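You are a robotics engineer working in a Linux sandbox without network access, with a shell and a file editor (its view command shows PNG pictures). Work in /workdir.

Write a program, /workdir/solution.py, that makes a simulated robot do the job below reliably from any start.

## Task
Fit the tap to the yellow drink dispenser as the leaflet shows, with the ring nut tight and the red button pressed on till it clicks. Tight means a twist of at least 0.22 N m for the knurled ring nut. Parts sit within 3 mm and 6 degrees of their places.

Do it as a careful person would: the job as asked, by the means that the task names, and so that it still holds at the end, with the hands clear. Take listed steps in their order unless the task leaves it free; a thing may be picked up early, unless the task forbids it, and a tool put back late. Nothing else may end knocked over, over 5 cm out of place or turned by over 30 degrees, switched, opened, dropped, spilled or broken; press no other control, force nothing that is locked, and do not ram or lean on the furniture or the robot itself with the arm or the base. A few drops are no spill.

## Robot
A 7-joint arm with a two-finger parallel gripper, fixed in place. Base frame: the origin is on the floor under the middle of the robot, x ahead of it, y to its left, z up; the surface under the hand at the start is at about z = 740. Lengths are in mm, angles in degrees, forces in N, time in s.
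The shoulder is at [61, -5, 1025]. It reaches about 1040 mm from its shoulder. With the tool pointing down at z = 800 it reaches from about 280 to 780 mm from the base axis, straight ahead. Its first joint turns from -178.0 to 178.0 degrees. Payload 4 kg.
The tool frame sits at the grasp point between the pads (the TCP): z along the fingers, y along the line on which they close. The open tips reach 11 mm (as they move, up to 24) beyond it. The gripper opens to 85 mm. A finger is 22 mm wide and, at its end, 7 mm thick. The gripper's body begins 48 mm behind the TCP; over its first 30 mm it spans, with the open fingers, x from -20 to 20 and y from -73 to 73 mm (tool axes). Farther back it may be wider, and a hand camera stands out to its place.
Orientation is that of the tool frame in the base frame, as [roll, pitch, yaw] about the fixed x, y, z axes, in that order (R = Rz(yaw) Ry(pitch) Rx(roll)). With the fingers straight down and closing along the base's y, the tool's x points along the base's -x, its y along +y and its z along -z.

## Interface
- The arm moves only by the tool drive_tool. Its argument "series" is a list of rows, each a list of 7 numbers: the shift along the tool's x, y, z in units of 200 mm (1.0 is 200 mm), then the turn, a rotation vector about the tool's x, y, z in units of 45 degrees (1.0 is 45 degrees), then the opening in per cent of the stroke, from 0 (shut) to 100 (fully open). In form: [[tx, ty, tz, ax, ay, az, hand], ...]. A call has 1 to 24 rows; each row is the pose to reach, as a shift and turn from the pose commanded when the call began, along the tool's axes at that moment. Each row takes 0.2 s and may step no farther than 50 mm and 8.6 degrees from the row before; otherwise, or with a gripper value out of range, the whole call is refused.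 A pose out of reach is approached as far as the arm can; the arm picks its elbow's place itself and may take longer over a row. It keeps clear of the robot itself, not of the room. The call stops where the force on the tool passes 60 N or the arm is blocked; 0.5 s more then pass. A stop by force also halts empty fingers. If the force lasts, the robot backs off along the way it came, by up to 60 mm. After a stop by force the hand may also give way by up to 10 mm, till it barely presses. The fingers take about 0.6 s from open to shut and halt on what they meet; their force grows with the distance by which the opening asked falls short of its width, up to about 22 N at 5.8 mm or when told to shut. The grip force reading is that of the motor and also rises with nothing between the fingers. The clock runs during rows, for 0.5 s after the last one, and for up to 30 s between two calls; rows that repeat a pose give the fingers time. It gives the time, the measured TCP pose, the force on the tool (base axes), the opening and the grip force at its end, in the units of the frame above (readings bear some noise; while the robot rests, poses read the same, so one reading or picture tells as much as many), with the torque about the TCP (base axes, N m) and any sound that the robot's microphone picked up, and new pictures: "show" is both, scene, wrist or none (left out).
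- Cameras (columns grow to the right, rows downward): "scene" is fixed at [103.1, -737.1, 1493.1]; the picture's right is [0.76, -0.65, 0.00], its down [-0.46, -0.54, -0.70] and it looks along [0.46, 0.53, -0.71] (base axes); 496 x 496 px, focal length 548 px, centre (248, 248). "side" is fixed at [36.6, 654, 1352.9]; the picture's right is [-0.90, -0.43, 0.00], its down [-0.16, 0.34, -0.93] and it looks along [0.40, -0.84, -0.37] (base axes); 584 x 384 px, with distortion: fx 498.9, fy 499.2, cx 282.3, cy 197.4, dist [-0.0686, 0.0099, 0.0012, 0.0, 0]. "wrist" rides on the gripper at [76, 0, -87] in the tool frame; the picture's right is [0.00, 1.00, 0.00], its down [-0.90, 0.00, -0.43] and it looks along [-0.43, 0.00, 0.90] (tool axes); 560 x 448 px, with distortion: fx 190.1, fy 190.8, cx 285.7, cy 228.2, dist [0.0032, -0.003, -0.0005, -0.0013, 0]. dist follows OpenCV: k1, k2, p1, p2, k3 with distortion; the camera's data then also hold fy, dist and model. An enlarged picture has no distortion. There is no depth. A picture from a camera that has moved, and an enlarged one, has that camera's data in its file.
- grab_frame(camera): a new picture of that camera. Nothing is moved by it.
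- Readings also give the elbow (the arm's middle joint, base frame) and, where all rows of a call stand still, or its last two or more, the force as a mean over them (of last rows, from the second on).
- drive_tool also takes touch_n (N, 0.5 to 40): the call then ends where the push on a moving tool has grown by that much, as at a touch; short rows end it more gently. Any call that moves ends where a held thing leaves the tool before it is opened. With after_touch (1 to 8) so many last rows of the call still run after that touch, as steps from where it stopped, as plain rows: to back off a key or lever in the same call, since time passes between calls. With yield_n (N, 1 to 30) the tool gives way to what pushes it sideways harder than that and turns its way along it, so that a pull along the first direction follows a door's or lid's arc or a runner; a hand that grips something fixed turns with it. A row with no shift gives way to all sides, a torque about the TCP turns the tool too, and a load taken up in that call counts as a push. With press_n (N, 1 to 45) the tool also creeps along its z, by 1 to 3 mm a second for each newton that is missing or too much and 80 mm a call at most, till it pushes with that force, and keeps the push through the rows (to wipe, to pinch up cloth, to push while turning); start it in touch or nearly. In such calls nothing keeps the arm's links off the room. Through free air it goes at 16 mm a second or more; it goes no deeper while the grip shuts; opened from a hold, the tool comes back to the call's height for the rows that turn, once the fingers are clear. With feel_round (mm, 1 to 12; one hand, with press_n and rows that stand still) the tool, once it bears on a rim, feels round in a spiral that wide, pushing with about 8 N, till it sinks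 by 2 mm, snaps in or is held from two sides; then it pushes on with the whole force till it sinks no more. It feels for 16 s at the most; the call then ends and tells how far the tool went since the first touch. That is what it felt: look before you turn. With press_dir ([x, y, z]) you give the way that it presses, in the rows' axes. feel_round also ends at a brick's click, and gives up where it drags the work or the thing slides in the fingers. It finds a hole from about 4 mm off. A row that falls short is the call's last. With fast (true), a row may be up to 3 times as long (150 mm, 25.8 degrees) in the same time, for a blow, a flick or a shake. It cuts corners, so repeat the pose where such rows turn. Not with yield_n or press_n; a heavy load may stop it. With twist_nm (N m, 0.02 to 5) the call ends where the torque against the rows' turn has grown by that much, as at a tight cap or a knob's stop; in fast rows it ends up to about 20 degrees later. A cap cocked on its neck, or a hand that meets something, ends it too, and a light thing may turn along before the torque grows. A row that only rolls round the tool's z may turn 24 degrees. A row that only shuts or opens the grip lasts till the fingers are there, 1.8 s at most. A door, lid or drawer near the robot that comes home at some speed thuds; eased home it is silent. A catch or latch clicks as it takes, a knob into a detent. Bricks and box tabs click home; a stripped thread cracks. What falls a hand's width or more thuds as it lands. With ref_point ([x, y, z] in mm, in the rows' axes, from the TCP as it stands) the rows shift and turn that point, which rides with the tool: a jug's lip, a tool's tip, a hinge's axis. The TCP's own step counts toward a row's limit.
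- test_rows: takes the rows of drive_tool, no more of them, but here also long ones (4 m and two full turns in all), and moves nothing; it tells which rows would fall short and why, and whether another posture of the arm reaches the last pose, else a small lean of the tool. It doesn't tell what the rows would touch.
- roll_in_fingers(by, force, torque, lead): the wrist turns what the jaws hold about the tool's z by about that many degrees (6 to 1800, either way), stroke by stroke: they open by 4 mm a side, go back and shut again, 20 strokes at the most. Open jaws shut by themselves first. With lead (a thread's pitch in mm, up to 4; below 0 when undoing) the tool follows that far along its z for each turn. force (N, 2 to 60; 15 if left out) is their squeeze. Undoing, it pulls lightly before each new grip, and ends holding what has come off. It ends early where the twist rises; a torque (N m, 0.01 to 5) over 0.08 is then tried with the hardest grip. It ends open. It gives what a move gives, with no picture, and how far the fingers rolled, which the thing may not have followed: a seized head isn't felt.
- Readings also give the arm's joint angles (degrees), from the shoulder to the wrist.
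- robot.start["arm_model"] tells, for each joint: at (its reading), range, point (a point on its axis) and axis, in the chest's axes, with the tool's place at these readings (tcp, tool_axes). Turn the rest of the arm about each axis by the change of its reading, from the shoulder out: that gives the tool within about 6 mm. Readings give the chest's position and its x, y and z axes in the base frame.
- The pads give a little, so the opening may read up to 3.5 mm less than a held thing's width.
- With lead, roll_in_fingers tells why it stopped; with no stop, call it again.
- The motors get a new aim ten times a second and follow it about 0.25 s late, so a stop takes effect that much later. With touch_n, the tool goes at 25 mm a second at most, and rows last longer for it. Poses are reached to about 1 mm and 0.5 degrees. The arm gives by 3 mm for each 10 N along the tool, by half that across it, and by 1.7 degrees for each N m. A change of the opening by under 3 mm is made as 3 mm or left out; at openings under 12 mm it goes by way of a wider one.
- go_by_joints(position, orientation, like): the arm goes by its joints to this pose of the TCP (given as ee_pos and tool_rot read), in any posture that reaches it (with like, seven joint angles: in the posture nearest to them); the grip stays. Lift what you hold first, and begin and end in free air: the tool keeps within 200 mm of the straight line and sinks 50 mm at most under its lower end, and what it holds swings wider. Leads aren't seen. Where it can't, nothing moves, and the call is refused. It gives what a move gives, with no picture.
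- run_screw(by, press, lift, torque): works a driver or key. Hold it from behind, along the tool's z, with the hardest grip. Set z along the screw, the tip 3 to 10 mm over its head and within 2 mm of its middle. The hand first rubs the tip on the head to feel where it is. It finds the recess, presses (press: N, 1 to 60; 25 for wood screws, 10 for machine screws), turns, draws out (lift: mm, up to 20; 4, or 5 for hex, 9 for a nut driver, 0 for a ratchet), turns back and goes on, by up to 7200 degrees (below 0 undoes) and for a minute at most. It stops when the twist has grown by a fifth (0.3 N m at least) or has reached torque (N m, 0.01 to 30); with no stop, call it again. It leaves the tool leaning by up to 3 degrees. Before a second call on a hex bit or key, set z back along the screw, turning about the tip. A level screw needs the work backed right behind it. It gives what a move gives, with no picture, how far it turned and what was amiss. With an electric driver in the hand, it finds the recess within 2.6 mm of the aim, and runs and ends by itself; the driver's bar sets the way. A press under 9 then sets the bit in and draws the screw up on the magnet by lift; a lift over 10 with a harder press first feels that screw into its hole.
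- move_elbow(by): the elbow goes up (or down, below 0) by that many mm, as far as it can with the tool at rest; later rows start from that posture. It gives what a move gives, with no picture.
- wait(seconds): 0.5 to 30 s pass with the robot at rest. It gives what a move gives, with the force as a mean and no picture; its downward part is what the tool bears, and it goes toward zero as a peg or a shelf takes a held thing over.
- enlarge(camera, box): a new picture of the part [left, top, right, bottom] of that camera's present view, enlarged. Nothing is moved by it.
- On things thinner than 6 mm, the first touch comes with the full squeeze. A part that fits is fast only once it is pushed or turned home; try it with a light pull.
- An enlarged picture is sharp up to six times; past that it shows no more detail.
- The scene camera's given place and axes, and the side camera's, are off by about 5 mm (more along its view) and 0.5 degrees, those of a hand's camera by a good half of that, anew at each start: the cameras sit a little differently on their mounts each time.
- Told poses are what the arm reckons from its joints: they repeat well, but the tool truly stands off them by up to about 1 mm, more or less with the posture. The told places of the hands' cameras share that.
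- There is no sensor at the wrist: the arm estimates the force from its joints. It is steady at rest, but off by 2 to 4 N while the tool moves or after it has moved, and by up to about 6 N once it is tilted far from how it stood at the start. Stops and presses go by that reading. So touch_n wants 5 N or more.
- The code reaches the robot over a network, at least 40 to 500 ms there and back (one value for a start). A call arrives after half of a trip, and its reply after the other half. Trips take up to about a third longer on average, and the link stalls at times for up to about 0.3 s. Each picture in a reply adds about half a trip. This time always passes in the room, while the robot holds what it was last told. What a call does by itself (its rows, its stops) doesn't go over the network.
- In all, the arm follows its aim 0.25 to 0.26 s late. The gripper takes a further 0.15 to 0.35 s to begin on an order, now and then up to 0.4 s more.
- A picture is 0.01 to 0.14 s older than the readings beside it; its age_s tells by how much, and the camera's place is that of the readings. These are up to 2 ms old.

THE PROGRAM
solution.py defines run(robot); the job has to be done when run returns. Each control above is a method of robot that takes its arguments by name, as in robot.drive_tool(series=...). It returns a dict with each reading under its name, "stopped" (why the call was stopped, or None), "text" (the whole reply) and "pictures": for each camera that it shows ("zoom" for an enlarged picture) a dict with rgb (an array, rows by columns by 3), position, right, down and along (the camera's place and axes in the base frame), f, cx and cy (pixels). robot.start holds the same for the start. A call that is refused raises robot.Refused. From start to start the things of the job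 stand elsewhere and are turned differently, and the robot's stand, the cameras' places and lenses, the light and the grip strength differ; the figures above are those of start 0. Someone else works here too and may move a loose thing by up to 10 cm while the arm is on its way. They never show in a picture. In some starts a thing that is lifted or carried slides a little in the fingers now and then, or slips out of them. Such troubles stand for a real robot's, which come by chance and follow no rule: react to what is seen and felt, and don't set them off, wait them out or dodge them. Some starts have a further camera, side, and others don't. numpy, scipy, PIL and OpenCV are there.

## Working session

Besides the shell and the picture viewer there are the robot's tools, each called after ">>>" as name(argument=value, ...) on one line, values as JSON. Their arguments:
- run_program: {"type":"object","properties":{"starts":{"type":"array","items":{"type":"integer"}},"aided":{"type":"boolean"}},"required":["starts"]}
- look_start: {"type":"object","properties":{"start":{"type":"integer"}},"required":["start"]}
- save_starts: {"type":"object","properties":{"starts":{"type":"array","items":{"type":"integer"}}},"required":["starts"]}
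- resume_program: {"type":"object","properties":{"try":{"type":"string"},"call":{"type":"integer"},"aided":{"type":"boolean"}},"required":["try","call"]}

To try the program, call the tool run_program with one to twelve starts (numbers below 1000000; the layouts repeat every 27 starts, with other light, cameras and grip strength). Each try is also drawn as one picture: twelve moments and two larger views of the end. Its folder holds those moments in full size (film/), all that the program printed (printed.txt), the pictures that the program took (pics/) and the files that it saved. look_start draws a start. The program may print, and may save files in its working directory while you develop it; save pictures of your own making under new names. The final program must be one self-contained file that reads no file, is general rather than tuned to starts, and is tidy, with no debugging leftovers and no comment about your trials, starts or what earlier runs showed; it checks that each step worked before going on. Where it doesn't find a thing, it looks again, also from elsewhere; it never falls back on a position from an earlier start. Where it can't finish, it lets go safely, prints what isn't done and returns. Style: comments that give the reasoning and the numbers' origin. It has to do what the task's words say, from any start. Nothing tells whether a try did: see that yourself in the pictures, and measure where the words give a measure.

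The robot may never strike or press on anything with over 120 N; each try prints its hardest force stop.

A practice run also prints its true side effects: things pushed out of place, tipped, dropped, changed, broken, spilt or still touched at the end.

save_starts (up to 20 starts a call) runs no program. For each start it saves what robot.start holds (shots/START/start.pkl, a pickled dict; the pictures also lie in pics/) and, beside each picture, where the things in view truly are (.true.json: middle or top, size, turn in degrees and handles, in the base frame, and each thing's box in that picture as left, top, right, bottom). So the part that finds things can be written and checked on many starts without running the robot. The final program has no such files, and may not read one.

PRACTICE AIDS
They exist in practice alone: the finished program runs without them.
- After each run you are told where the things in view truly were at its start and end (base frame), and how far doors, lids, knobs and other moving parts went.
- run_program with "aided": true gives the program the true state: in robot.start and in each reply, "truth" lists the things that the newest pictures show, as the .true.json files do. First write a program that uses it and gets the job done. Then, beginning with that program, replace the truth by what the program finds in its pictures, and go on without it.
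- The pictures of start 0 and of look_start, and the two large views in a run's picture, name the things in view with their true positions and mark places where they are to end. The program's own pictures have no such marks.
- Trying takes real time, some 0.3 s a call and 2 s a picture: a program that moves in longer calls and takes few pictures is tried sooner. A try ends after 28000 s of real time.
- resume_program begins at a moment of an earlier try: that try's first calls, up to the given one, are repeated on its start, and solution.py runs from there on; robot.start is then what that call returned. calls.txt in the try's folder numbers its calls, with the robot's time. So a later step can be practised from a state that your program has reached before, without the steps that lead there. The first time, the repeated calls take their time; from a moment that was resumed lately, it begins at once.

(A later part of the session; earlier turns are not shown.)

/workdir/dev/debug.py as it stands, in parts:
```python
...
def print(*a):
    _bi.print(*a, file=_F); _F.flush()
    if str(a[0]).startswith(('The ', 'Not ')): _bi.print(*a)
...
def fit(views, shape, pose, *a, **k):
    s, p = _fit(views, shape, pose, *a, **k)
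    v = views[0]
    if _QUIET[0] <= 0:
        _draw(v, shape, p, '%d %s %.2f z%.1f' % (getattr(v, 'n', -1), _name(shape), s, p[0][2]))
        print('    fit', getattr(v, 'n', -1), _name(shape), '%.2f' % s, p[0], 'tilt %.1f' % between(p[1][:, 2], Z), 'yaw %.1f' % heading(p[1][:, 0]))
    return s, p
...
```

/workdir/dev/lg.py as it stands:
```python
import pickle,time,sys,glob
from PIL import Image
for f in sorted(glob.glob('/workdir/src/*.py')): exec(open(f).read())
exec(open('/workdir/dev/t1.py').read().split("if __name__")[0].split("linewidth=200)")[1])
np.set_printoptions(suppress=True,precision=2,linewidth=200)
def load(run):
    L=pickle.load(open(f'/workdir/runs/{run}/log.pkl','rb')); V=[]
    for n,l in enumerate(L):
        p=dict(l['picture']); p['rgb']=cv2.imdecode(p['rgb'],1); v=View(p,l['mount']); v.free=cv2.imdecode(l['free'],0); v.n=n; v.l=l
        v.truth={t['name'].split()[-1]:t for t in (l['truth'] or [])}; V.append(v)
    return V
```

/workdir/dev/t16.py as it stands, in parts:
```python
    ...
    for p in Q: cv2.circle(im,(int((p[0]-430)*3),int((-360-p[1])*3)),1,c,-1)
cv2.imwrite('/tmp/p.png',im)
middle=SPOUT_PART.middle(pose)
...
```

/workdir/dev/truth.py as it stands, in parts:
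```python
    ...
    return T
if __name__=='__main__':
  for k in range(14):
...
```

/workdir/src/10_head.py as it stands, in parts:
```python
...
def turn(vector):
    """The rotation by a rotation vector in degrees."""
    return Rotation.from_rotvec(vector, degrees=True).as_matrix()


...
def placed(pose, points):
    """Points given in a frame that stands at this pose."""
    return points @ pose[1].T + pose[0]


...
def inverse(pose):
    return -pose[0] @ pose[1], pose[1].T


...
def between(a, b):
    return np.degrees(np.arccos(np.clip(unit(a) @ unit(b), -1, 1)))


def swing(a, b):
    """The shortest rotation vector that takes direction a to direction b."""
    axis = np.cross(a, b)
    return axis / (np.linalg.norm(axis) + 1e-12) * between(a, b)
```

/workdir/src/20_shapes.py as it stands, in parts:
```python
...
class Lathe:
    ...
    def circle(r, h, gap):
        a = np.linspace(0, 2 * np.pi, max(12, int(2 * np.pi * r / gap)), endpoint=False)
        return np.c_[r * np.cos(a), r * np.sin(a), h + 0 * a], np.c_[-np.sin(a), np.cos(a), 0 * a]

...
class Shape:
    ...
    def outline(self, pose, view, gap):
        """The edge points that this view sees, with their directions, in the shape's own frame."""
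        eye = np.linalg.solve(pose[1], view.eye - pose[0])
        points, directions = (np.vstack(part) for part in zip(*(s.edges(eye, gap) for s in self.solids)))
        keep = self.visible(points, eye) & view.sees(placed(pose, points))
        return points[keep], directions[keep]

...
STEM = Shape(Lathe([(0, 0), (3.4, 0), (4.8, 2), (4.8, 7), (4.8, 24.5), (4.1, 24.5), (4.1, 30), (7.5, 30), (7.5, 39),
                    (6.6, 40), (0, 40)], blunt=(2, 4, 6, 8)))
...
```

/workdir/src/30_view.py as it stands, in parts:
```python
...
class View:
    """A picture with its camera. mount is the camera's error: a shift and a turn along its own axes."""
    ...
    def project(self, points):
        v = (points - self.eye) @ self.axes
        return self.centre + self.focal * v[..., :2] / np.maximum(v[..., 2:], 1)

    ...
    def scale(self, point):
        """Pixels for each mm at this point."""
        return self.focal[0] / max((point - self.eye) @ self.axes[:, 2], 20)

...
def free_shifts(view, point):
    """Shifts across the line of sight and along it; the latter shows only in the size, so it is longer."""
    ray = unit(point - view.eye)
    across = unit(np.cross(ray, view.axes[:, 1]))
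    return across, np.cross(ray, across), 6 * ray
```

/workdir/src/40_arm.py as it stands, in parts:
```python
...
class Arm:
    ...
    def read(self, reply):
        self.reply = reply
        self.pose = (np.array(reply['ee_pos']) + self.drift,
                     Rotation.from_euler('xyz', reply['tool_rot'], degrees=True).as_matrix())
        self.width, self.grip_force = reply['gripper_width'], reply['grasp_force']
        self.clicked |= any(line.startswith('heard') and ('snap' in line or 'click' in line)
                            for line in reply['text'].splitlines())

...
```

```bash
cd /workdir && sed -n 286,348p runs/029_start30/trace.txt | cut -c1-170; sed -n 878,968p runs/029_start30/trace.txt | grep -v "^    fit" | cut -c1-190
```

```text
  < search None [  98.49 -619.19  765.94] axis [1.   0.06 0.  ]
  > choose_grasp ring nut #147
  < choose_grasp [ 113.31 -618.27  775.2 ] polar [ 88.63 -29.99   0.72] pitch 60
  > hover ring nut #147
      #148 drive 16 315.5 [114.4, -618.3, 1028.8] [180.0, 30.1, 3.2] F [-0.9, -0.1, 0.4] Tz 0.08 w 48.3 0.0 j7 83.3
      #149 drive 20 322.5 [114.4, -618.2, 869.6] [180.0, 30.1, 3.2] F [0.3, 1.1, 0.5] Tz 0.19 w 48.3 0.1 j7 74.1
      #150 drive 6 324.9 [113.6, -618.9, 830.4] [180.0, 30.1, 3.1] F [-0.4, -0.8, 0.1] Tz -0.05 w 48.3 0.1 j7 72.3
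  < hover True
    spot [44] button 0.32@0[-173 -626  752]
    spot [44] holder 0.72@0[ 159 -694  757]
    spot [44] valve stem 0.66@0[  32 -718  761]
    fit 45 nut 0.62 [  98.4  -618.58  765.94] tilt 90.0 yaw 3.6
    fit 45 nut 0.16 [  92.39 -619.27  765.94] tilt 90.0 yaw 12.3
  < pick False
  > pick ring nut #152
  > search ring nut  #152
      #153 drive 20 331.4 [64.2, -636.8, 1038.2] [175.3, -2.3, -115.4] F [-0.2, -1.6, 0.9] Tz 0.1 w 85.2 0.1 j7 -20.5
      #154 drive 5 333.1 [53.4, -639.7, 1041.3] [179.9, -0.4, -139.1] F [0.6, -0.9, 1.6] Tz 0.05 w 85.2 0.0 j7 -42.1
    spot [46] ring nut 0.73@90[ 106 -618  766] 0.34@40[ 106 -618  756]
  > confirm ring nut  #155
      #156 drive 9 348.1 [36.1, -612.7, 1040.4] [-179.7, 0.1, 175.9] F [0.9, -0.6, 0.5] Tz 0.12 w 85.2 0.0 j7 -80.0
      #158 drive 9 350.7 [54.6, -639.7, 1040.7] [179.9, -0.3, -139.2] F [0.1, -0.3, -0.7] Tz 0.15 w 85.2 0.1 j7 -41.9
      #160 drive 9 353.4 [99.6, -638.7, 1041.2] [179.7, -0.2, -94.4] F [-0.7, 0.4, 0.3] Tz 0.02 w 85.2 0.1 j7 -2.5
    spot [47, 48, 49] ring nut 0.73@90[ 105 -618  766] 0.73@90[ 106 -618  765] 0.20@43[ 102 -619  771]
  < confirm True [  98.32 -618.85  765.94] axis [1.   0.06 0.  ]
  < search None [  98.32 -618.85  765.94] axis [1.   0.06 0.  ]
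  > choose_grasp ring nut #161
  < choose_grasp [ 113.14 -617.9   775.2 ] polar [ 88.76 -29.99   0.65] pitch 60
  > hover ring nut #161
      #162 drive 16 377.4 [114.4, -617.6, 1029.2] [179.9, 30.2, 3.3] F [-0.7, -1.4, -0.7] Tz -0.04 w 48.3 0.0 j7 83.1
      #163 drive 20 384.4 [114.1, -617.7, 870.3] [179.9, 30.2, 3.2] F [-0.9, -1.2, -0.8] Tz -0.07 w 48.3 0.0 j7 74.6
      #164 drive 6 386.8 [114.4, -617.6, 829.9] [179.9, 30.2, 3.2] F [-0.8, 0.4, -0.2] Tz 0.09 w 48.3 0.0 j7 72.7
  < hover True
    spot [50] button 0.27@0[-151 -625  752]
    spot [50] holder 0.71@0[ 159 -694  757]
    spot [50] valve stem 0.65@0[  32 -718  761]
    fit 51 nut 0.63 [  98.33 -618.43  765.94] tilt 90.0 yaw 3.5
    fit 51 nut 0.15 [  92.52 -619.36  765.94] tilt 90.0 yaw 13.9
  < pick False
  > pick ring nut #166
  > search ring nut  #166
      #167 drive 20 393.2 [63.9, -636.0, 1039.2] [175.5, -2.4, -115.5] F [0.9, -0.1, 1.0] Tz 0.1 w 85.2 0.1 j7 -20.1
      #168 drive 5 394.9 [53.9, -639.7, 1041.1] [180.0, -0.4, -139.1] F [0.8, -0.7, 0.2] Tz 0.13 w 85.2 0.2 j7 -41.8
    spot [52] ring nut 0.75@90[ 106 -619  766] 0.31@40[ 106 -616  756] 0.27@0[ 109 -615  756]
  > confirm ring nut  #169
      #170 drive 9 410.0 [36.4, -612.6, 1040.7] [-179.6, 0.1, 176.0] F [0.5, -0.3, -0.4] Tz 0.05 w 85.2 0.0 j7 -79.5
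      #172 drive 9 412.6 [53.7, -639.5, 1040.4] [180.0, -0.1, -139.2] F [-0.2, -0.2, 1.3] Tz 0.12 w 85.2 0.1 j7 -41.5
      #174 drive 9 415.3 [99.0, -638.6, 1040.8] [179.9, -0.1, -94.0] F [0.8, -1.1, 0.5] Tz 0.13 w 85.2 0.0 j7 -1.8
    spot [53, 54, 55] ring nut 0.74@90[ 105 -619  766] 0.73@90[ 106 -619  765] 0.21@39[ 102 -619  772]
  < confirm True [  98.37 -619.12  765.94] axis [1.   0.06 0.  ]
  < search None [  98.37 -619.12  765.94] axis [1.   0.06 0.  ]
  > choose_grasp ring nut #175
  < choose_grasp [ 113.19 -618.2   775.2 ] polar [ 88.64 -29.99   0.71] pitch 60
  > hover ring nut #175
      #176 drive 16 436.9 [113.8, -618.1, 1029.2] [179.9, 30.1, 3.2] F [0.4, -0.2, -1.0] Tz 0.14 w 48.3 0.0 j7 83.6
      #177 drive 20 443.9 [113.8, -617.8, 870.1] [179.9, 30.1, 3.2] F [-0.8, -1.0, 1.1] Tz -0.12 w 48.3 0.0 j7 75.4
      #178 drive 6 446.3 [113.8, -618.4, 830.3] [179.9, 30.1, 3.2] F [0.5, -1.2, -0.2] Tz 0.06 w 48.3 0.0 j7 73.6
  < hover True
    spot [56] holder 0.73@0[ 159 -694  757]
    spot [56] valve stem 0.67@0[  32 -718  761]
    fit 57 nut 0.63 [  98.48 -618.56  765.94] tilt 90.0 yaw 3.6
    fit 57 nut 0.18 [  91.69 -617.66  765.94] tilt 90.0 yaw 5.2
  < pick False
  < pick True
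  > place valve stem #573
      #574 drive 20 2003.6 [314.0, -465.2, 1012.7] [180.0, -3.4, -120.1] F [-0.6, -0.3, 0.0] Tz 0.03 w 14.7 35.6 j7 -71.4
      #575 drive 4 2005.1 [333.1, -426.8, 1007.6] [179.9, -2.7, -136.2] F [-0.2, -1.3, -0.3] Tz 0.03 w 14.7 35.9 j7 -91.7
  > inspect valve stem #575
  < inspect True [-1.57 -0.66 52.66] axis [ 0.17  0.   -0.99] x [0.98 0.12 0.17] n 1
  > measure_stub  #577
  < measure_stub True [ 286.56 -472.36  940.64] -133.2 
      #578 drive 3 2008.8 [291.4, -466.6, 998.2] [-179.7, -9.8, -136.2] F [0.2, 0.0, 0.0] Tz 0.03 w 14.7 35.5 j7 -91.1
  > inspect valve stem #578
  < inspect True [ 5.62 -1.17 52.95] axis [ 0.44  0.   -0.9 ] x [0.89 0.12 0.43] n 1
      #580 drive 3 2011.8 [306.1, -452.3, 988.8] [179.8, -25.7, -136.4] F [-2.1, 0.5, -1.1] Tz 0.05 w 14.7 36.1 j7 -110.1
      #581 drive 2 2012.8 [306.5, -452.0, 988.9] [179.8, -26.1, -136.1] F [-1.9, 0.3, -1.4] Tz 0.12 w 14.7 35.9 j7 -110.3
      #582 drive 13 2014.5 [305.6, -452.9, 983.6] [179.8, -26.8, -136.4] F [-3.3, 0.1, -0.6] Tz 0.09 w 14.7 36.3 j7 -111.6 stopped in row 5: the force on the tool changed by as much as was a
      #583 drive 2 2015.5 [305.4, -452.8, 983.9] [179.7, -26.5, -135.9] F [-3.6, -1.7, -0.9] Tz 0.08 w 14.7 35.3 j7 -111.0
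      #584 drive 11 2017.0 [307.4, -451.5, 982.8] [-180.0, -26.0, -135.9] F [-1.3, 0.5, -1.4] Tz -0.03 w 14.7 35.4 j7 -111.1 stopped in row 5: the force on the tool changed by as much as was
      #585 drive 2 2018.1 [307.2, -451.5, 982.9] [-179.9, -25.8, -135.9] F [0.7, -0.2, -2.2] Tz 0.02 w 14.7 35.9 j7 -111.0
      #586 drive 11 2019.6 [307.1, -451.5, 982.9] [-179.9, -25.7, -135.9] F [1.1, -0.2, -1.0] Tz 0.04 w 14.7 35.6 j7 -111.1 stopped in row 4: the force on the tool changed by as much as was 
      #587 drive 2 2020.6 [307.1, -451.5, 982.8] [-179.9, -25.8, -135.9] F [1.1, -0.1, -0.9] Tz 0.03 w 14.7 35.8 j7 -111.1
      #588 drive 2 2021.6 [307.0, -451.5, 982.8] [-179.9, -25.8, -135.9] F [1.2, -0.2, -0.9] Tz 0.02 w 14.7 35.6 j7 -111.1
      #589 drive 2 2022.7 [305.3, -452.1, 990.6] [179.5, -26.0, -136.1] F [-0.2, -0.6, -1.9] Tz 0.03 w 14.7 35.2 j7 -110.4
      #590 drive 5 2024.3 [338.4, -398.9, 997.6] [179.5, -26.0, -126.3] F [-1.9, 0.0, 0.7] Tz 0.22 w 14.7 35.5 j7 -109.6
  > inspect valve stem #590
  < inspect True [-2.14 -0.05 54.55] axis [ 0.15  0.   -0.99] x [0.98 0.12 0.15] n 1
  > measure_stub  #592
  < measure_stub True [ 286.34 -472.13  940.64] -133.2 
      #593 drive 4 2029.1 [289.7, -467.2, 1000.2] [179.6, -8.9, -126.5] F [-0.2, -0.6, -0.1] Tz 0.08 w 14.7 35.7 j7 -85.5
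      #594 drive 2 2030.2 [289.5, -466.2, 1000.3] [179.6, -8.9, -126.0] F [0.3, -0.2, -0.5] Tz 0.03 w 14.7 35.9 j7 -85.2
      #595 drive 2 2032.0 [289.5, -467.0, 1000.0] [179.6, -8.9, -126.0] F [0.6, -0.5, -0.7] Tz 0.05 w 14.7 35.6 j7 -85.1
      #596 drive 2 2033.0 [289.8, -467.1, 1001.0] [179.5, -8.9, -126.0] F [0.8, -0.5, -0.7] Tz 0.05 w 14.7 36.3 j7 -85.1
  > inspect valve stem #596
  < inspect True [-3.78 -0.09 51.18] axis [ 0.25  0.   -0.97] x [0.96 0.12 0.25] n 1
      #598 drive 2 2035.9 [292.2, -464.1, 994.7] [-179.8, -14.5, -126.2] F [-0.5, -0.6, -0.8] Tz 0.09 w 14.7 36.0 j7 -90.0
      #599 drive 2 2037.0 [291.5, -465.4, 993.5] [179.9, -14.8, -126.1] F [-1.0, 0.2, -1.4] Tz 0.14 w 14.7 35.0 j7 -90.2
      #600 drive 2 2038.0 [291.1, -464.3, 994.1] [179.9, -14.9, -126.1] F [-1.1, 0.1, -1.6] Tz 0.09 w 14.7 36.0 j7 -90.2
      #601 drive 2 2039.1 [291.8, -464.5, 993.9] [179.5, -14.5, -126.0] F [-1.1, -0.1, -1.5] Tz 0.02 w 14.7 34.9 j7 -89.9
      #602 drive 13 2041.2 [290.4, -467.5, 981.9] [179.8, -15.2, -126.3] F [-0.8, 0.5, -0.2] Tz 0.08 w 14.7 35.3 j7 -91.5 stopped in row 8: the force on the tool changed by as much as was as
      #603 drive 2 2042.3 [290.5, -467.5, 982.1] [179.8, -15.2, -126.3] F [-0.8, 0.4, -0.2] Tz 0.08 w 14.7 35.1 j7 -91.5
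      #604 drive 9 2044.0 [291.1, -467.0, 978.9] [-179.8, -15.2, -126.5] F [-0.2, -0.2, -0.6] Tz 0.1 w 14.7 36.1 j7 -92.1 stopped in row 5: the force on the tool changed by as much as was as
      #605 drive 2 2045.0 [291.2, -467.0, 979.0] [179.8, -14.8, -126.4] F [-0.4, -0.4, -1.3] Tz -0.01 w 14.7 35.9 j7 -91.7
      #606 drive 8 2046.8 [290.7, -467.6, 973.5] [179.6, -15.1, -126.1] F [-0.9, -0.1, -0.7] Tz 0.01 w 14.7 35.9 j7 -92.3 stopped in row 6: the force on the tool changed by as much as was as
      #607 drive 2 2047.8 [291.1, -467.3, 974.0] [179.3, -14.9, -126.1] F [-2.5, -2.0, 0.9] Tz 0.07 w 14.7 35.9 j7 -92.2
      #608 drive 2 2048.9 [291.3, -467.1, 974.2] [179.3, -14.9, -126.1] F [-2.5, -2.1, 1.1] Tz 0.06 w 14.7 35.7 j7 -92.2
      #609 drive 4 2050.3 [292.1, -463.6, 997.3] [179.4, -14.2, -125.6] F [-1.5, -1.4, -0.5] Tz 0.08 w 14.7 35.7 j7 -89.9
      #610 drive 5 2052.1 [338.0, -421.8, 1004.0] [179.4, -14.1, -135.7] F [-0.7, 0.6, 1.2] Tz 0.14 w 14.7 35.9 j7 -105.5
  > inspect valve stem #610
  < inspect False
  < place False
      #612 drive 2 2055.2 [337.9, -421.8, 1004.0] [179.4, -14.1, -135.7] F [-0.6, 0.6, 1.1] Tz 0.13 w 14.7 36.5 j7 -105.4
```

```bash
cd /workdir && grep "fit 14[5-9] \|fit 15[0-4] " runs/029_start31/trace.txt | grep stem | cut -c1-90; grep "fit 17[5-9] \|fit 18[0-2] " runs/029_start30/trace.txt | grep stem | cut -c1-90; python - <<'EOF'
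exec(open('/workdir/dev/lg.py').read())
ims=[]
for run,ns in (('029_start31',(145,146,148,149,151,152,154)),('029_start30',(175,176,178,179,181,182,197))):
  V=load(run)
  for n in ns:
    v=V[n]; p=placed(v.l['pose'],np.array([0,0,35.])); c=v.project(p); k=5.0/v.scale(p)
    M=np.array([[k,0,140-k*c[0]],[0,k,170-k*c[1]]]); im=cv2.warpAffine(v.rgb.astype(np.uint8),M,(280,340),flags=cv2.INTER_CUBIC)
    cv2.putText(im,str(n),(2,14),0,.5,(255,255,0),1); ims.append(im)
Image.fromarray(np.vstack([np.hstack(ims[:7]),np.hstack(ims[7:])])).save('/tmp/p.png')
EOF
```

```text
    fit 145 stem 0.53 [  76.4  -689.91  791.5 ] tilt 2.4 yaw -0.0
    fit 145 stem 0.40 [  66.4  -689.47  786.11] tilt 5.4 yaw -0.0
    fit 145 stem 0.45 [  70.52 -689.86  790.68] tilt 4.7 yaw -0.0
    fit 145 stem 0.53 [  76.41 -689.91  791.5 ] tilt 2.4 yaw -0.0
    fit 145 stem 0.37 [  73.37 -689.3   790.72] tilt 12.4 yaw -0.0
    fit 145 stem 0.30 [  75.41 -690.17  794.79] tilt 11.1 yaw -0.0
    fit 145 stem 0.26 [  77.72 -689.36  784.71] tilt 32.8 yaw -0.1
    fit 145 stem 0.34 [  57.27 -688.92  785.29] tilt 24.2 yaw -0.0
    fit 146 stem 0.57 [ 323.49 -439.83  953.16] tilt 1.7 yaw -75.7
    fit 146 stem 0.57 [ 323.5  -439.85  953.17] tilt 1.8 yaw -75.7
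    fit 146 stem 0.50 [ 322.07 -433.04  949.39] tilt 4.0 yaw -75.7
    fit 146 stem 0.58 [ 323.24 -437.91  950.99] tilt 1.3 yaw -75.7
    fit 146 stem 0.26 [ 321.93 -434.43  955.91] tilt 13.7 yaw -75.8
    fit 146 stem 0.52 [ 322.85 -434.58  944.11] tilt 7.6 yaw -75.7
    fit 146 stem 0.31 [ 323.52 -437.67  949.12] tilt 31.7 yaw -75.9
    fit 146 stem 0.41 [ 318.88 -418.42  947.86] tilt 30.3 yaw -75.6
    fit 148 stem 0.55 [ 338.99 -498.6   945.26] tilt 0.3 yaw -76.2
    fit 148 stem 0.45 [ 338.57 -494.48  947.04] tilt 4.3 yaw -76.2
    fit 148 stem 0.55 [ 338.98 -498.6   945.34] tilt 0.3 yaw -76.2
    fit 148 stem 0.56 [ 338.97 -498.54  945.18] tilt 0.3 yaw -76.2
    fit 148 stem 0.51 [ 341.1  -506.12  938.27] tilt 18.2 yaw -76.1
    fit 148 stem 0.70 [ 341.95 -511.97  944.88] tilt 17.3 yaw -76.3
    fit 148 stem 0.36 [ 341.13 -505.47  944.07] tilt 35.6 yaw -76.0
    fit 148 stem 0.62 [ 341.16 -510.24  954.74] tilt 27.7 yaw -76.4
    fit 149 stem 0.22 [ 319.93 -429.86  939.7 ] tilt 3.6 yaw -76.1
    fit 149 stem 0.31 [ 326.58 -432.1   947.3 ] tilt 6.3 yaw -76.1
    fit 149 stem 0.25 [ 329.56 -433.45  924.83] tilt 1.5 yaw -76.1
    fit 149 stem 0.28 [ 335.71 -450.46  953.34] tilt 0.7 yaw -76.1
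    fit 149 stem 0.72 [ 321.34 -424.3   947.82] tilt 15.1 yaw -76.1
    fit 149 stem 0.29 [ 326.13 -424.96  949.64] tilt 14.5 yaw -76.2
    fit 149 stem 0.51 [ 321.4  -422.65  943.79] tilt 27.5 yaw -76.1
    fit 149 stem 0.22 [ 312.25 -423.77  949.53] tilt 27.0 yaw -76.2
    fit 151 stem 0.57 [ 340.03 -497.2   943.77] tilt 0.7 yaw -75.9
    fit 151 stem 0.44 [ 341.49 -504.88  945.79] tilt 10.5 yaw -75.9
    fit 151 stem 0.57 [ 340.03 -497.2   943.79] tilt 0.7 yaw -75.9
    fit 151 stem 0.57 [ 340.03 -497.23  943.82] tilt 0.7 yaw -75.9
    fit 151 stem 0.50 [ 342.41 -509.47  947.21] tilt 17.4 yaw -75.9
    fit 151 stem 0.75 [ 342.17 -511.44  945.69] tilt 16.9 yaw -75.9
    fit 151 stem 0.41 [ 340.49 -499.03  945.73] tilt 31.1 yaw -76.0
    fit 151 stem 0.57 [ 339.39 -501.68  939.6 ] tilt 27.2 yaw -75.9
    fit 152 stem 0.19 [ 320.13 -431.53  950.91] tilt 2.1 yaw -75.7
    fit 152 stem 0.31 [ 326.82 -431.8   951.94] tilt 6.5 yaw -75.7
    fit 152 stem 0.30 [ 325.53 -444.68  957.65] tilt 4.5 yaw -75.7
    fit 152 stem 0.33 [ 337.27 -449.47  943.64] tilt 1.1 yaw -75.7
    fit 152 stem 0.82 [ 321.38 -422.94  946.44] tilt 10.4 yaw -75.7
    fit 152 stem 0.35 [ 328.13 -428.29  958.81] tilt 13.2 yaw -75.7
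    fit 152 stem 0.35 [ 324.12 -432.59  947.52] tilt 30.2 yaw -75.8
    fit 152 stem 0.17 [ 321.57 -434.9   943.97] tilt 28.7 yaw -75.7
    fit 154 stem 0.73 [ 339.23 -497.22  945.22] tilt 0.3 yaw -75.7
    fit 154 stem 0.52 [ 339.83 -499.95  946.35] tilt 3.9 yaw -75.7
    fit 154 stem 0.73 [ 339.2  -497.14  945.32] tilt 0.4 yaw -75.7
    fit 175 stem 0.46 [  31.7  -720.28  794.83] tilt 1.2 yaw 0.1
    fit 175 stem 0.37 [  36.25 -719.87  795.84] tilt 5.1 yaw 0.2
    fit 175 stem 0.50 [  28.08 -720.56  795.58] tilt 7.4 yaw -0.1
    fit 175 stem 0.46 [  31.65 -720.29  794.73] tilt 1.1 yaw 0.1
    fit 175 stem 0.27 [  27.28 -720.83  792.08] tilt 11.4 yaw 0.2
    fit 175 stem 0.51 [  24.75 -720.89  798.84] tilt 16.0 yaw -0.6
    fit 175 stem 0.29 [  31.74 -720.18  793.76] tilt 18.7 yaw 0.1
    fit 175 stem 0.48 [  22.03 -721.48  803.3 ] tilt 24.5 yaw -1.2
    fit 176 stem 0.50 [ 328.63 -432.06  950.93] tilt 7.6 yaw -143.4
    fit 176 stem 0.50 [ 328.62 -432.06  950.96] tilt 7.7 yaw -143.4
    fit 176 stem 0.54 [ 332.96 -428.12  955.14] tilt 7.0 yaw -143.4
    fit 176 stem 0.50 [ 328.61 -432.07  950.98] tilt 7.7 yaw -143.4
    fit 176 stem 0.43 [ 323.   -436.9   957.32] tilt 13.1 yaw -143.5
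    fit 176 stem 0.50 [ 334.87 -426.03  953.29] tilt 9.1 yaw -143.4
    fit 176 stem 0.32 [ 324.18 -435.97  957.03] tilt 28.6 yaw -144.2
    fit 176 stem 0.43 [ 367.28 -394.63  899.75] tilt 39.1 yaw -145.4
    fit 178 stem 0.46 [ 286.62 -472.61  941.35] tilt 4.2 yaw -143.3
    fit 178 stem 0.40 [ 284.96 -473.82  942.34] tilt 6.7 yaw -143.3
    fit 178 stem 0.49 [ 288.74 -470.09  946.46] tilt 5.5 yaw -143.3
    fit 178 stem 0.34 [ 275.53 -483.26  939.78] tilt 0.9 yaw -143.3
    fit 178 stem 0.45 [ 279.78 -478.2   944.  ] tilt 17.7 yaw -143.7
    fit 178 stem 0.64 [ 281.88 -477.96  946.82] tilt 16.2 yaw -143.5
    fit 178 stem 0.42 [ 276.86 -481.45  946.16] tilt 25.5 yaw -144.2
    fit 178 stem 0.48 [ 289.55 -470.69  941.56] tilt 30.0 yaw -144.2
    fit 179 stem 0.29 [ 323.41 -423.64  952.29] tilt 0.5 yaw -133.6
    fit 179 stem 0.39 [ 323.12 -418.64  944.85] tilt 8.4 yaw -133.6
    fit 179 stem 0.29 [ 327.65 -417.72  948.45] tilt 10.2 yaw -133.8
    fit 179 stem 0.23 [ 323.61 -423.33  949.66] tilt 0.3 yaw -133.6
    fit 179 stem 0.52 [ 324.99 -416.5   948.03] tilt 17.1 yaw -133.8
    fit 179 stem 0.38 [ 330.6  -408.38  948.58] tilt 13.5 yaw -133.9
    fit 179 stem 0.56 [ 319.79 -423.54  944.92] tilt 36.7 yaw -135.0
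    fit 179 stem 0.29 [ 328.21 -412.24  951.36] tilt 28.0 yaw -134.8
    fit 181 stem 0.51 [ 285.97 -472.02  946.82] tilt 0.3 yaw -133.2
    fit 181 stem 0.57 [ 283.37 -475.81  943.32] tilt 11.1 yaw -133.2
    fit 181 stem 0.58 [ 287.26 -470.38  949.74] tilt 5.8 yaw -133.3
    fit 181 stem 0.51 [ 285.97 -472.02  946.82] tilt 0.3 yaw -133.2
    fit 181 stem 0.55 [ 279.02 -481.44  946.73] tilt 22.1 yaw -133.6
    fit 181 stem 0.46 [ 283.75 -477.81  946.62] tilt 18.8 yaw -133.8
    fit 181 stem 0.47 [ 276.43 -484.93  949.34] tilt 29.9 yaw -134.0
    fit 181 stem 0.39 [ 289.56 -469.65  944.24] tilt 32.8 yaw -134.8
    fit 182 stem 0.31 [ 327.14 -430.56  941.95] tilt 2.9 yaw -142.9
    fit 182 stem 0.23 [ 338.68 -419.38  928.04] tilt 14.7 yaw -143.0
    fit 182 stem 0.38 [ 331.61 -426.96  947.39] tilt 9.2 yaw -143.1
    fit 182 stem 0.26 [ 327.93 -429.54  940.08] tilt 3.1 yaw -143.0
    fit 182 stem 0.28 [ 324.03 -434.41  945.97] tilt 17.5 yaw -143.1
    fit 182 stem 0.38 [ 332.75 -425.45  954.37] tilt 15.8 yaw -143.4
    fit 182 stem 0.39 [ 326.55 -431.99  965.16] tilt 23.6 yaw -143.4
    fit 182 stem 0.21 [ 319.93 -438.92  950.86] tilt 12.8 yaw -143.3
```

View /tmp/p.png

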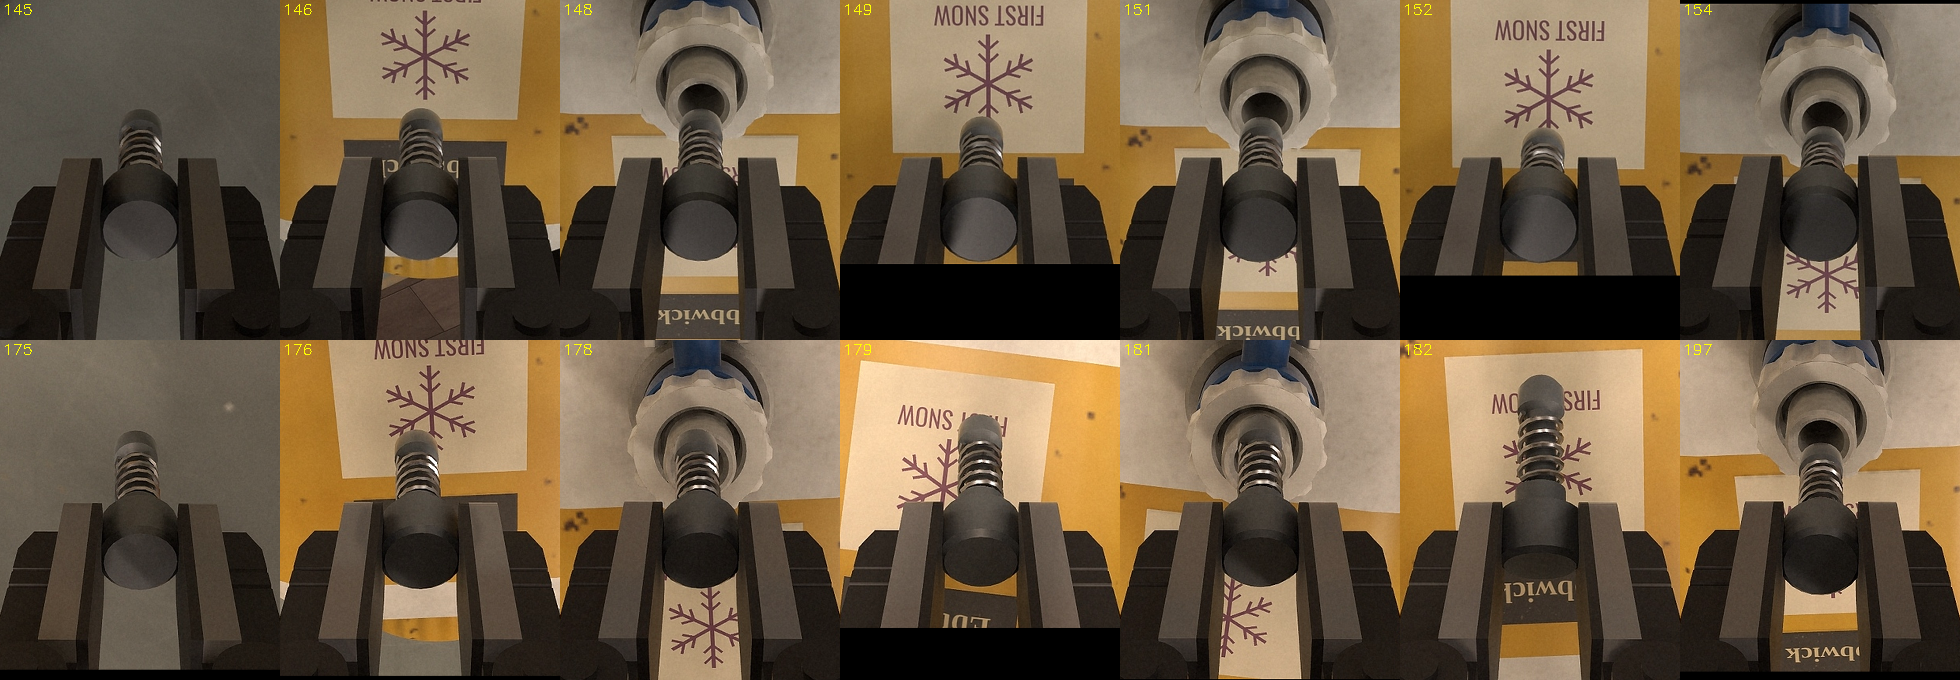

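```bash
cd /workdir && cat > dev/stemset.py <<'EOF'
exec(open('dev/lg.py').read())
import os
out=[]
for f in sorted(glob.glob('runs/0*/log.pkl')):
    run=f.split('/')[1]
    try: L=pickle.load(open(f,'rb'))
    except Exception as e: continue
    for n,l in enumerate(L):
        T={t['name'].split()[-1]:t for t in (l.get('truth') or [])}
        if 'stem' not in T or not 13<l['width']<16.5: continue
        p=l['pose']; c=placed(inverse(p),np.array(T['stem']['centre']))
        if np.linalg.norm(c)>50 or np.linalg.norm(placed(inverse(p),l['point']))>50: continue
        out.append((run,n,l,T['stem']))
pickle.dump(out,open('dev/stemset.pkl','wb')); print(len(out))
for run,n,l,t in out:
    p=l['pose']; print(run,n,placed(inverse(p),np.array(t['centre'])).round(1),t['tilt'],'tool %.1f'%np.degrees(np.arcsin(p[1][2,0])), t['foot_top_z'])
EOF
python dev/stemset.py
```

```text
93
017_start1 51 [ 1.3  0.6 36.8] 1 tool 0.0 [972.0, 1012.0]
017_start1 52 [ 1.   0.6 37. ] 1 tool -0.2 [953.0, 993.0]
017_start1 54 [ 0.8 -0.3 36.7] 2 tool 1.9 [944.0, 984.0]
017_start4 53 [-0.4 -0.6 36.9] 7 tool 0.2 [971.0, 1013.0]
017_start4 54 [-0.2  1.1 37.1] 0 tool -0.3 [952.0, 992.0]
017_start4 56 [-0.   0.6 36.5] 0 tool -0.2 [946.0, 986.0]
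017_start6 55 [ 0.6  0.4 37.9] 1 tool -0.1 [971.0, 1011.0]
019_start0 58 [ 0.5  2.  37.4] 7 tool -0.3 [971.0, 1013.0]
019_start0 59 [ 1.6  1.  37.8] 1 tool -0.4 [952.0, 993.0]
019_start0 61 [ 1.6  0.8 36.8] 1 tool -0.4 [947.0, 987.0]
019_start10 53 [-1.   0.3 36.3] 6 tool -0.6 [971.0, 1013.0]
019_start10 54 [ 0.3  0.3 35.4] 1 tool -0.1 [952.0, 992.0]
019_start10 56 [ 0.2  0.9 35.8] 0 tool -0.2 [948.0, 988.0]
019_start11 55 [-0.8  0.1 35.7] 1 tool -0.1 [972.0, 1012.0]
019_start11 56 [-0.6  1.1 35.6] 0 tool -0.1 [953.0, 993.0]
019_start11 58 [-0.1  0.6 36.2] 0 tool -0.1 [946.0, 986.0]
019_start13 44 [ 0.4  0.2 36.4] 3 tool 0.0 [971.0, 1012.0]
019_start13 45 [-0.3  0.1 36.5] 0 tool 0.1 [953.0, 993.0]
019_start13 47 [-0.5 -0.  36. ] 1 tool 0.6 [946.0, 986.0]
019_start2 46 [-0.8  0.1 39.2] 11 tool 0.2 [969.0, 1011.0]
019_start2 47 [-1.4 -0.1 39.4] 0 tool 0.4 [951.0, 992.0]
019_start2 49 [-1.5  0.1 39.1] 1 tool -0.2 [945.0, 985.0]
019_start3 46 [ 0.8  0.1 37.6] 11 tool -6.1 [971.0, 1014.0]
019_start3 47 [ 1.3 -0.1 36.6] 0 tool -4.1 [951.0, 991.0]
019_start3 49 [ 1.9 -0.1 36.8] 0 tool -4.0 [947.0, 987.0]
019_start5 46 [ 2.6 -0.6 35.2] 10 tool -19.3 [972.0, 1015.0]
019_start5 47 [ 1.7 -0.  35.9] 0 tool -12.3 [953.0, 993.0]
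019_start5 49 [ 1.5 -0.2 37. ] 0 tool -12.3 [946.0, 986.0]
019_start8 49 [ 1.1  1.1 36. ] 3 tool 0.2 [971.0, 1013.0]
019_start8 50 [-0.2  0.8 36.3] 2 tool 0.5 [953.0, 993.0]
019_start8 52 [ 0.1  0.3 36.8] 2 tool 0.8 [945.0, 986.0]
019_start8 53 [-0.5  0.6 36.2] 17 tool 17.7 [944.0, 988.0]
019_start8 55 [-0.2  0.8 36.2] 1 tool 1.4 [945.0, 985.0]
019_start9 44 [ 0.5  0.6 36.8] 1 tool 0.2 [972.0, 1012.0]
019_start9 45 [-1.1  0.1 37.2] 1 tool 0.5 [951.0, 992.0]
019_start9 47 [-1.1  0.2 36.7] 1 tool 0.5 [946.0, 986.0]
022_start27 32 [ 0.4 -1.7 38.5] 5 tool 0.2 [970.0, 1012.0]
022_start28 35 [-0.1 -0.8 36.3] 0 tool -0.1 [972.0, 1012.0]
022_start29 30 [ 0.2 -0.4 36.9] 10 tool 0.2 [971.0, 1014.0]
022_start32 35 [ 1.  -0.4 37.1] 11 tool -19.6 [971.0, 1014.0]
023_start27 16 [11.2 -0.1 26.1] 1 tool -34.9 [793.0, 833.0]
023_start28 17 [10.6 -0.6 26.8] 0 tool -35.0 [793.0, 833.0]
023_start28 22 [16.4 -0.3 12.8] 86 tool -39.8 [789.0, 811.0]
023_start35 19 [ 9.6 -0.1 26.8] 0 tool -35.0 [793.0, 833.0]
024_start27 61 [-0.   0.3 36.3] 1 tool 0.0 [793.0, 833.0]
024_start27 62 [-1.   0.3 36.3] 1 tool 0.0 [951.0, 991.0]
024_start27 64 [-1.4 -0.6 36.2] 1 tool 0.2 [946.0, 987.0]
024_start34 51 [ 1.1 -0.5 36.8] 1 tool -0.0 [793.0, 833.0]
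024_start34 52 [ 0.7 -0.2 37. ] 0 tool -0.1 [953.0, 993.0]
024_start34 54 [ 1.7 -0.3 36.7] 1 tool 0.3 [948.0, 988.0]
024_start39 59 [ 0.5 -0.2 35.8] 1 tool 0.5 [802.0, 842.0]
024_start39 60 [-0.1  0.5 36.1] 0 tool 0.4 [953.0, 993.0]
024_start39 62 [-0.   0.1 36.4] 0 tool 0.3 [947.0, 987.0]
025_start37 87 [-0.2 -0.7 37.7] 0 tool 0.1 [793.0, 833.0]
025_start37 88 [ 0.1 -0.9 37.3] 0 tool -0.1 [952.0, 992.0]
025_start40 103 [-0.6  0.4 37.5] 1 tool -0.1 [793.0, 834.0]
025_start40 124 [ 5.2  0.2 32.1] 85 tool 44.1 [794.0, 819.0]
025_start40 129 [ 0.7  0.3 36.8] 1 tool -0.1 [801.0, 841.0]
025_start40 130 [ 0.4  0.7 36.8] 1 tool -0.7 [953.0, 993.0]
025_start40 132 [ 0.1  0.1 36.3] 1 tool -0.7 [946.0, 986.0]
026_start36 85 [ 0.2 -0.8 35.9] 0 tool -0.1 [793.0, 833.0]
026_start36 86 [-0.6 -0.3 35.4] 1 tool -0.9 [953.0, 993.0]
026_start36 98 [-0.3  0.1 35.2] 0 tool -0.1 [937.0, 977.0]
026_start36 99 [-0.5 -0.1 35.2] 1 tool -0.2 [951.0, 992.0]
026_start36 101 [-0.2 -0.6 35.3] 0 tool 0.3 [947.0, 987.0]
026_start37 105 [ 0.2  0.4 37. ] 1 tool 0.3 [793.0, 834.0]
026_start37 124 [-0.1  0.2 36.5] 1 tool 0.1 [937.0, 977.0]
026_start37 125 [-0.9 -0.4 37. ] 1 tool -0.3 [953.0, 994.0]
026_start37 127 [ 0.  -0.  36.6] 1 tool -0.3 [948.0, 988.0]
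026_start38 82 [-1.1  1.  36.6] 0 tool 0.0 [801.0, 841.0]
026_start38 88 [ 1.  -0.9 37.1] 1 tool 0.1 [801.0, 841.0]
026_start38 89 [-0.8 -0.2 37.2] 1 tool -0.2 [953.0, 994.0]
026_start38 91 [-0.2 -0.7 36.4] 1 tool -0.5 [946.0, 987.0]
027_start41 71 [-1.  -0.7 36.7] 0 tool 0.1 [791.0, 831.0]
027_start41 72 [-0.5  0.2 37.5] 0 tool -0.1 [950.0, 990.0]
027_start41 74 [-0.1  0.1 37.3] 0 tool -0.1 [946.0, 986.0]
029_start30 175 [ 2.1 -0.4 38.1] 1 tool -4.8 [793.0, 833.0]
029_start30 176 [ 2.6  0.1 38. ] 7 tool 2.7 [949.0, 991.0]
029_start30 178 [ 1.7 -0.5 37.9] 15 tool 9.8 [939.0, 983.0]
029_start30 179 [ 4.1  0.2 37.6] 37 tool 26.0 [944.0, 988.0]
029_start30 181 [ 4.2 -0.  37. ] 20 tool 8.9 [942.0, 987.0]
029_start30 182 [ 9.6 -0.4 35. ] 46 tool 14.1 [951.0, 993.0]
029_start30 188 [ 5.8 -0.2 31.8] 84 tool 44.1 [794.0, 819.0]
029_start30 194 [ 0.6 -0.  37. ] 0 tool 0.0 [801.0, 841.0]
029_start30 195 [ 0.8  0.5 36.2] 0 tool -0.3 [952.0, 993.0]
029_start30 197 [ 0.8 -0.  37. ] 0 tool -0.4 [947.0, 987.0]
029_start31 145 [-1.1 -0.6 35.4] 1 tool -0.1 [793.0, 833.0]
029_start31 146 [-1.1  0.3 35. ] 2 tool -0.9 [953.0, 993.0]
029_start31 148 [-1.5  0.2 35.1] 1 tool -1.0 [947.0, 987.0]
029_start31 149 [-2.3 -0.  35.1] 13 tool 16.0 [948.0, 991.0]
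029_start31 151 [-1.7  0.2 35.1] 3 tool 1.0 [947.0, 988.0]
029_start31 152 [-3.4  0.5 34.9] 10 tool 17.8 [947.0, 990.0]
029_start31 154 [-3.2  0.3 34.1] 1 tool 7.2 [948.0, 988.0]
```

```bash
cd /workdir && cat > dev/t17.py <<'EOF'
exec(open('dev/lg.py').read())
S=pickle.load(open('dev/stemset.pkl','rb'))
def getv(l):
    p=dict(l['picture']); p['rgb']=cv2.imdecode(p['rgb'],1); v=View(p,l['mount']); v.free=cv2.imdecode(l['free'],0); return v
def truth(l,t,pitch=None):
    p=l['pose']; c=np.array(t['centre'],float); across=p[1][:,1]
    # pitch about the closing line: choose the sign that keeps the head between the pads
    best=None
    for a in np.arange(-100,100,0.5):
        ax=turn(across*a)@(-p[1][:,2]); head=placed(inverse(p),c+ax*15)
        e=abs(between(ax,Z)-t['tilt'])+0.3*abs(head[0]-0.5)+0.02*abs(a)
        if best is None or e<best[0]: best=(e,a,ax)
    _,a,ax=best; axes=turn(swing(Z,ax)); return (c-ax*20,axes),a
if __name__=='__main__':
    ims=[]
    for run,n,l,t in S:
        if (run,n) in [('029_start30',175),('029_start30',176),('029_start30',179),('029_start30',182),('029_start31',146),('029_start31',152),('024_start27',62),('026_start37',125)]:
            v=getv(l); pose,a=truth(l,t); s,pose=fit([v],STEM,pose,free_shifts(v,pose[0])[:2],(),(0.3,0.13))
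            p=placed(pose,np.array([0,0,22.])); c=v.project(p); k=12.0/v.scale(p)
            M=np.array([[k,0,120-k*c[0]],[0,k,260-k*c[1]]]); im=cv2.warpAffine((255*(v.rgb/255)**0.6).astype(np.uint8),M,(240,560),flags=cv2.INTER_CUBIC); im2=im.copy()
            P,_=STEM.outline(pose,v,1.0)
            for u in np.round(v.project(placed(pose,P))@M[:,:2].T+M[:,2]).astype(int): cv2.circle(im2,tuple(int(x) for x in u),1,(0,255,0),-1)
            cv2.putText(im,'%d %.0f %.2f'%(n,a,s),(2,14),0,.5,(255,255,0),1); ims.append(np.vstack([im,im2]))
    Image.fromarray(np.hstack(ims)).save('/tmp/p.png')
EOF
python dev/t17.py
```

```text
(no output)
```

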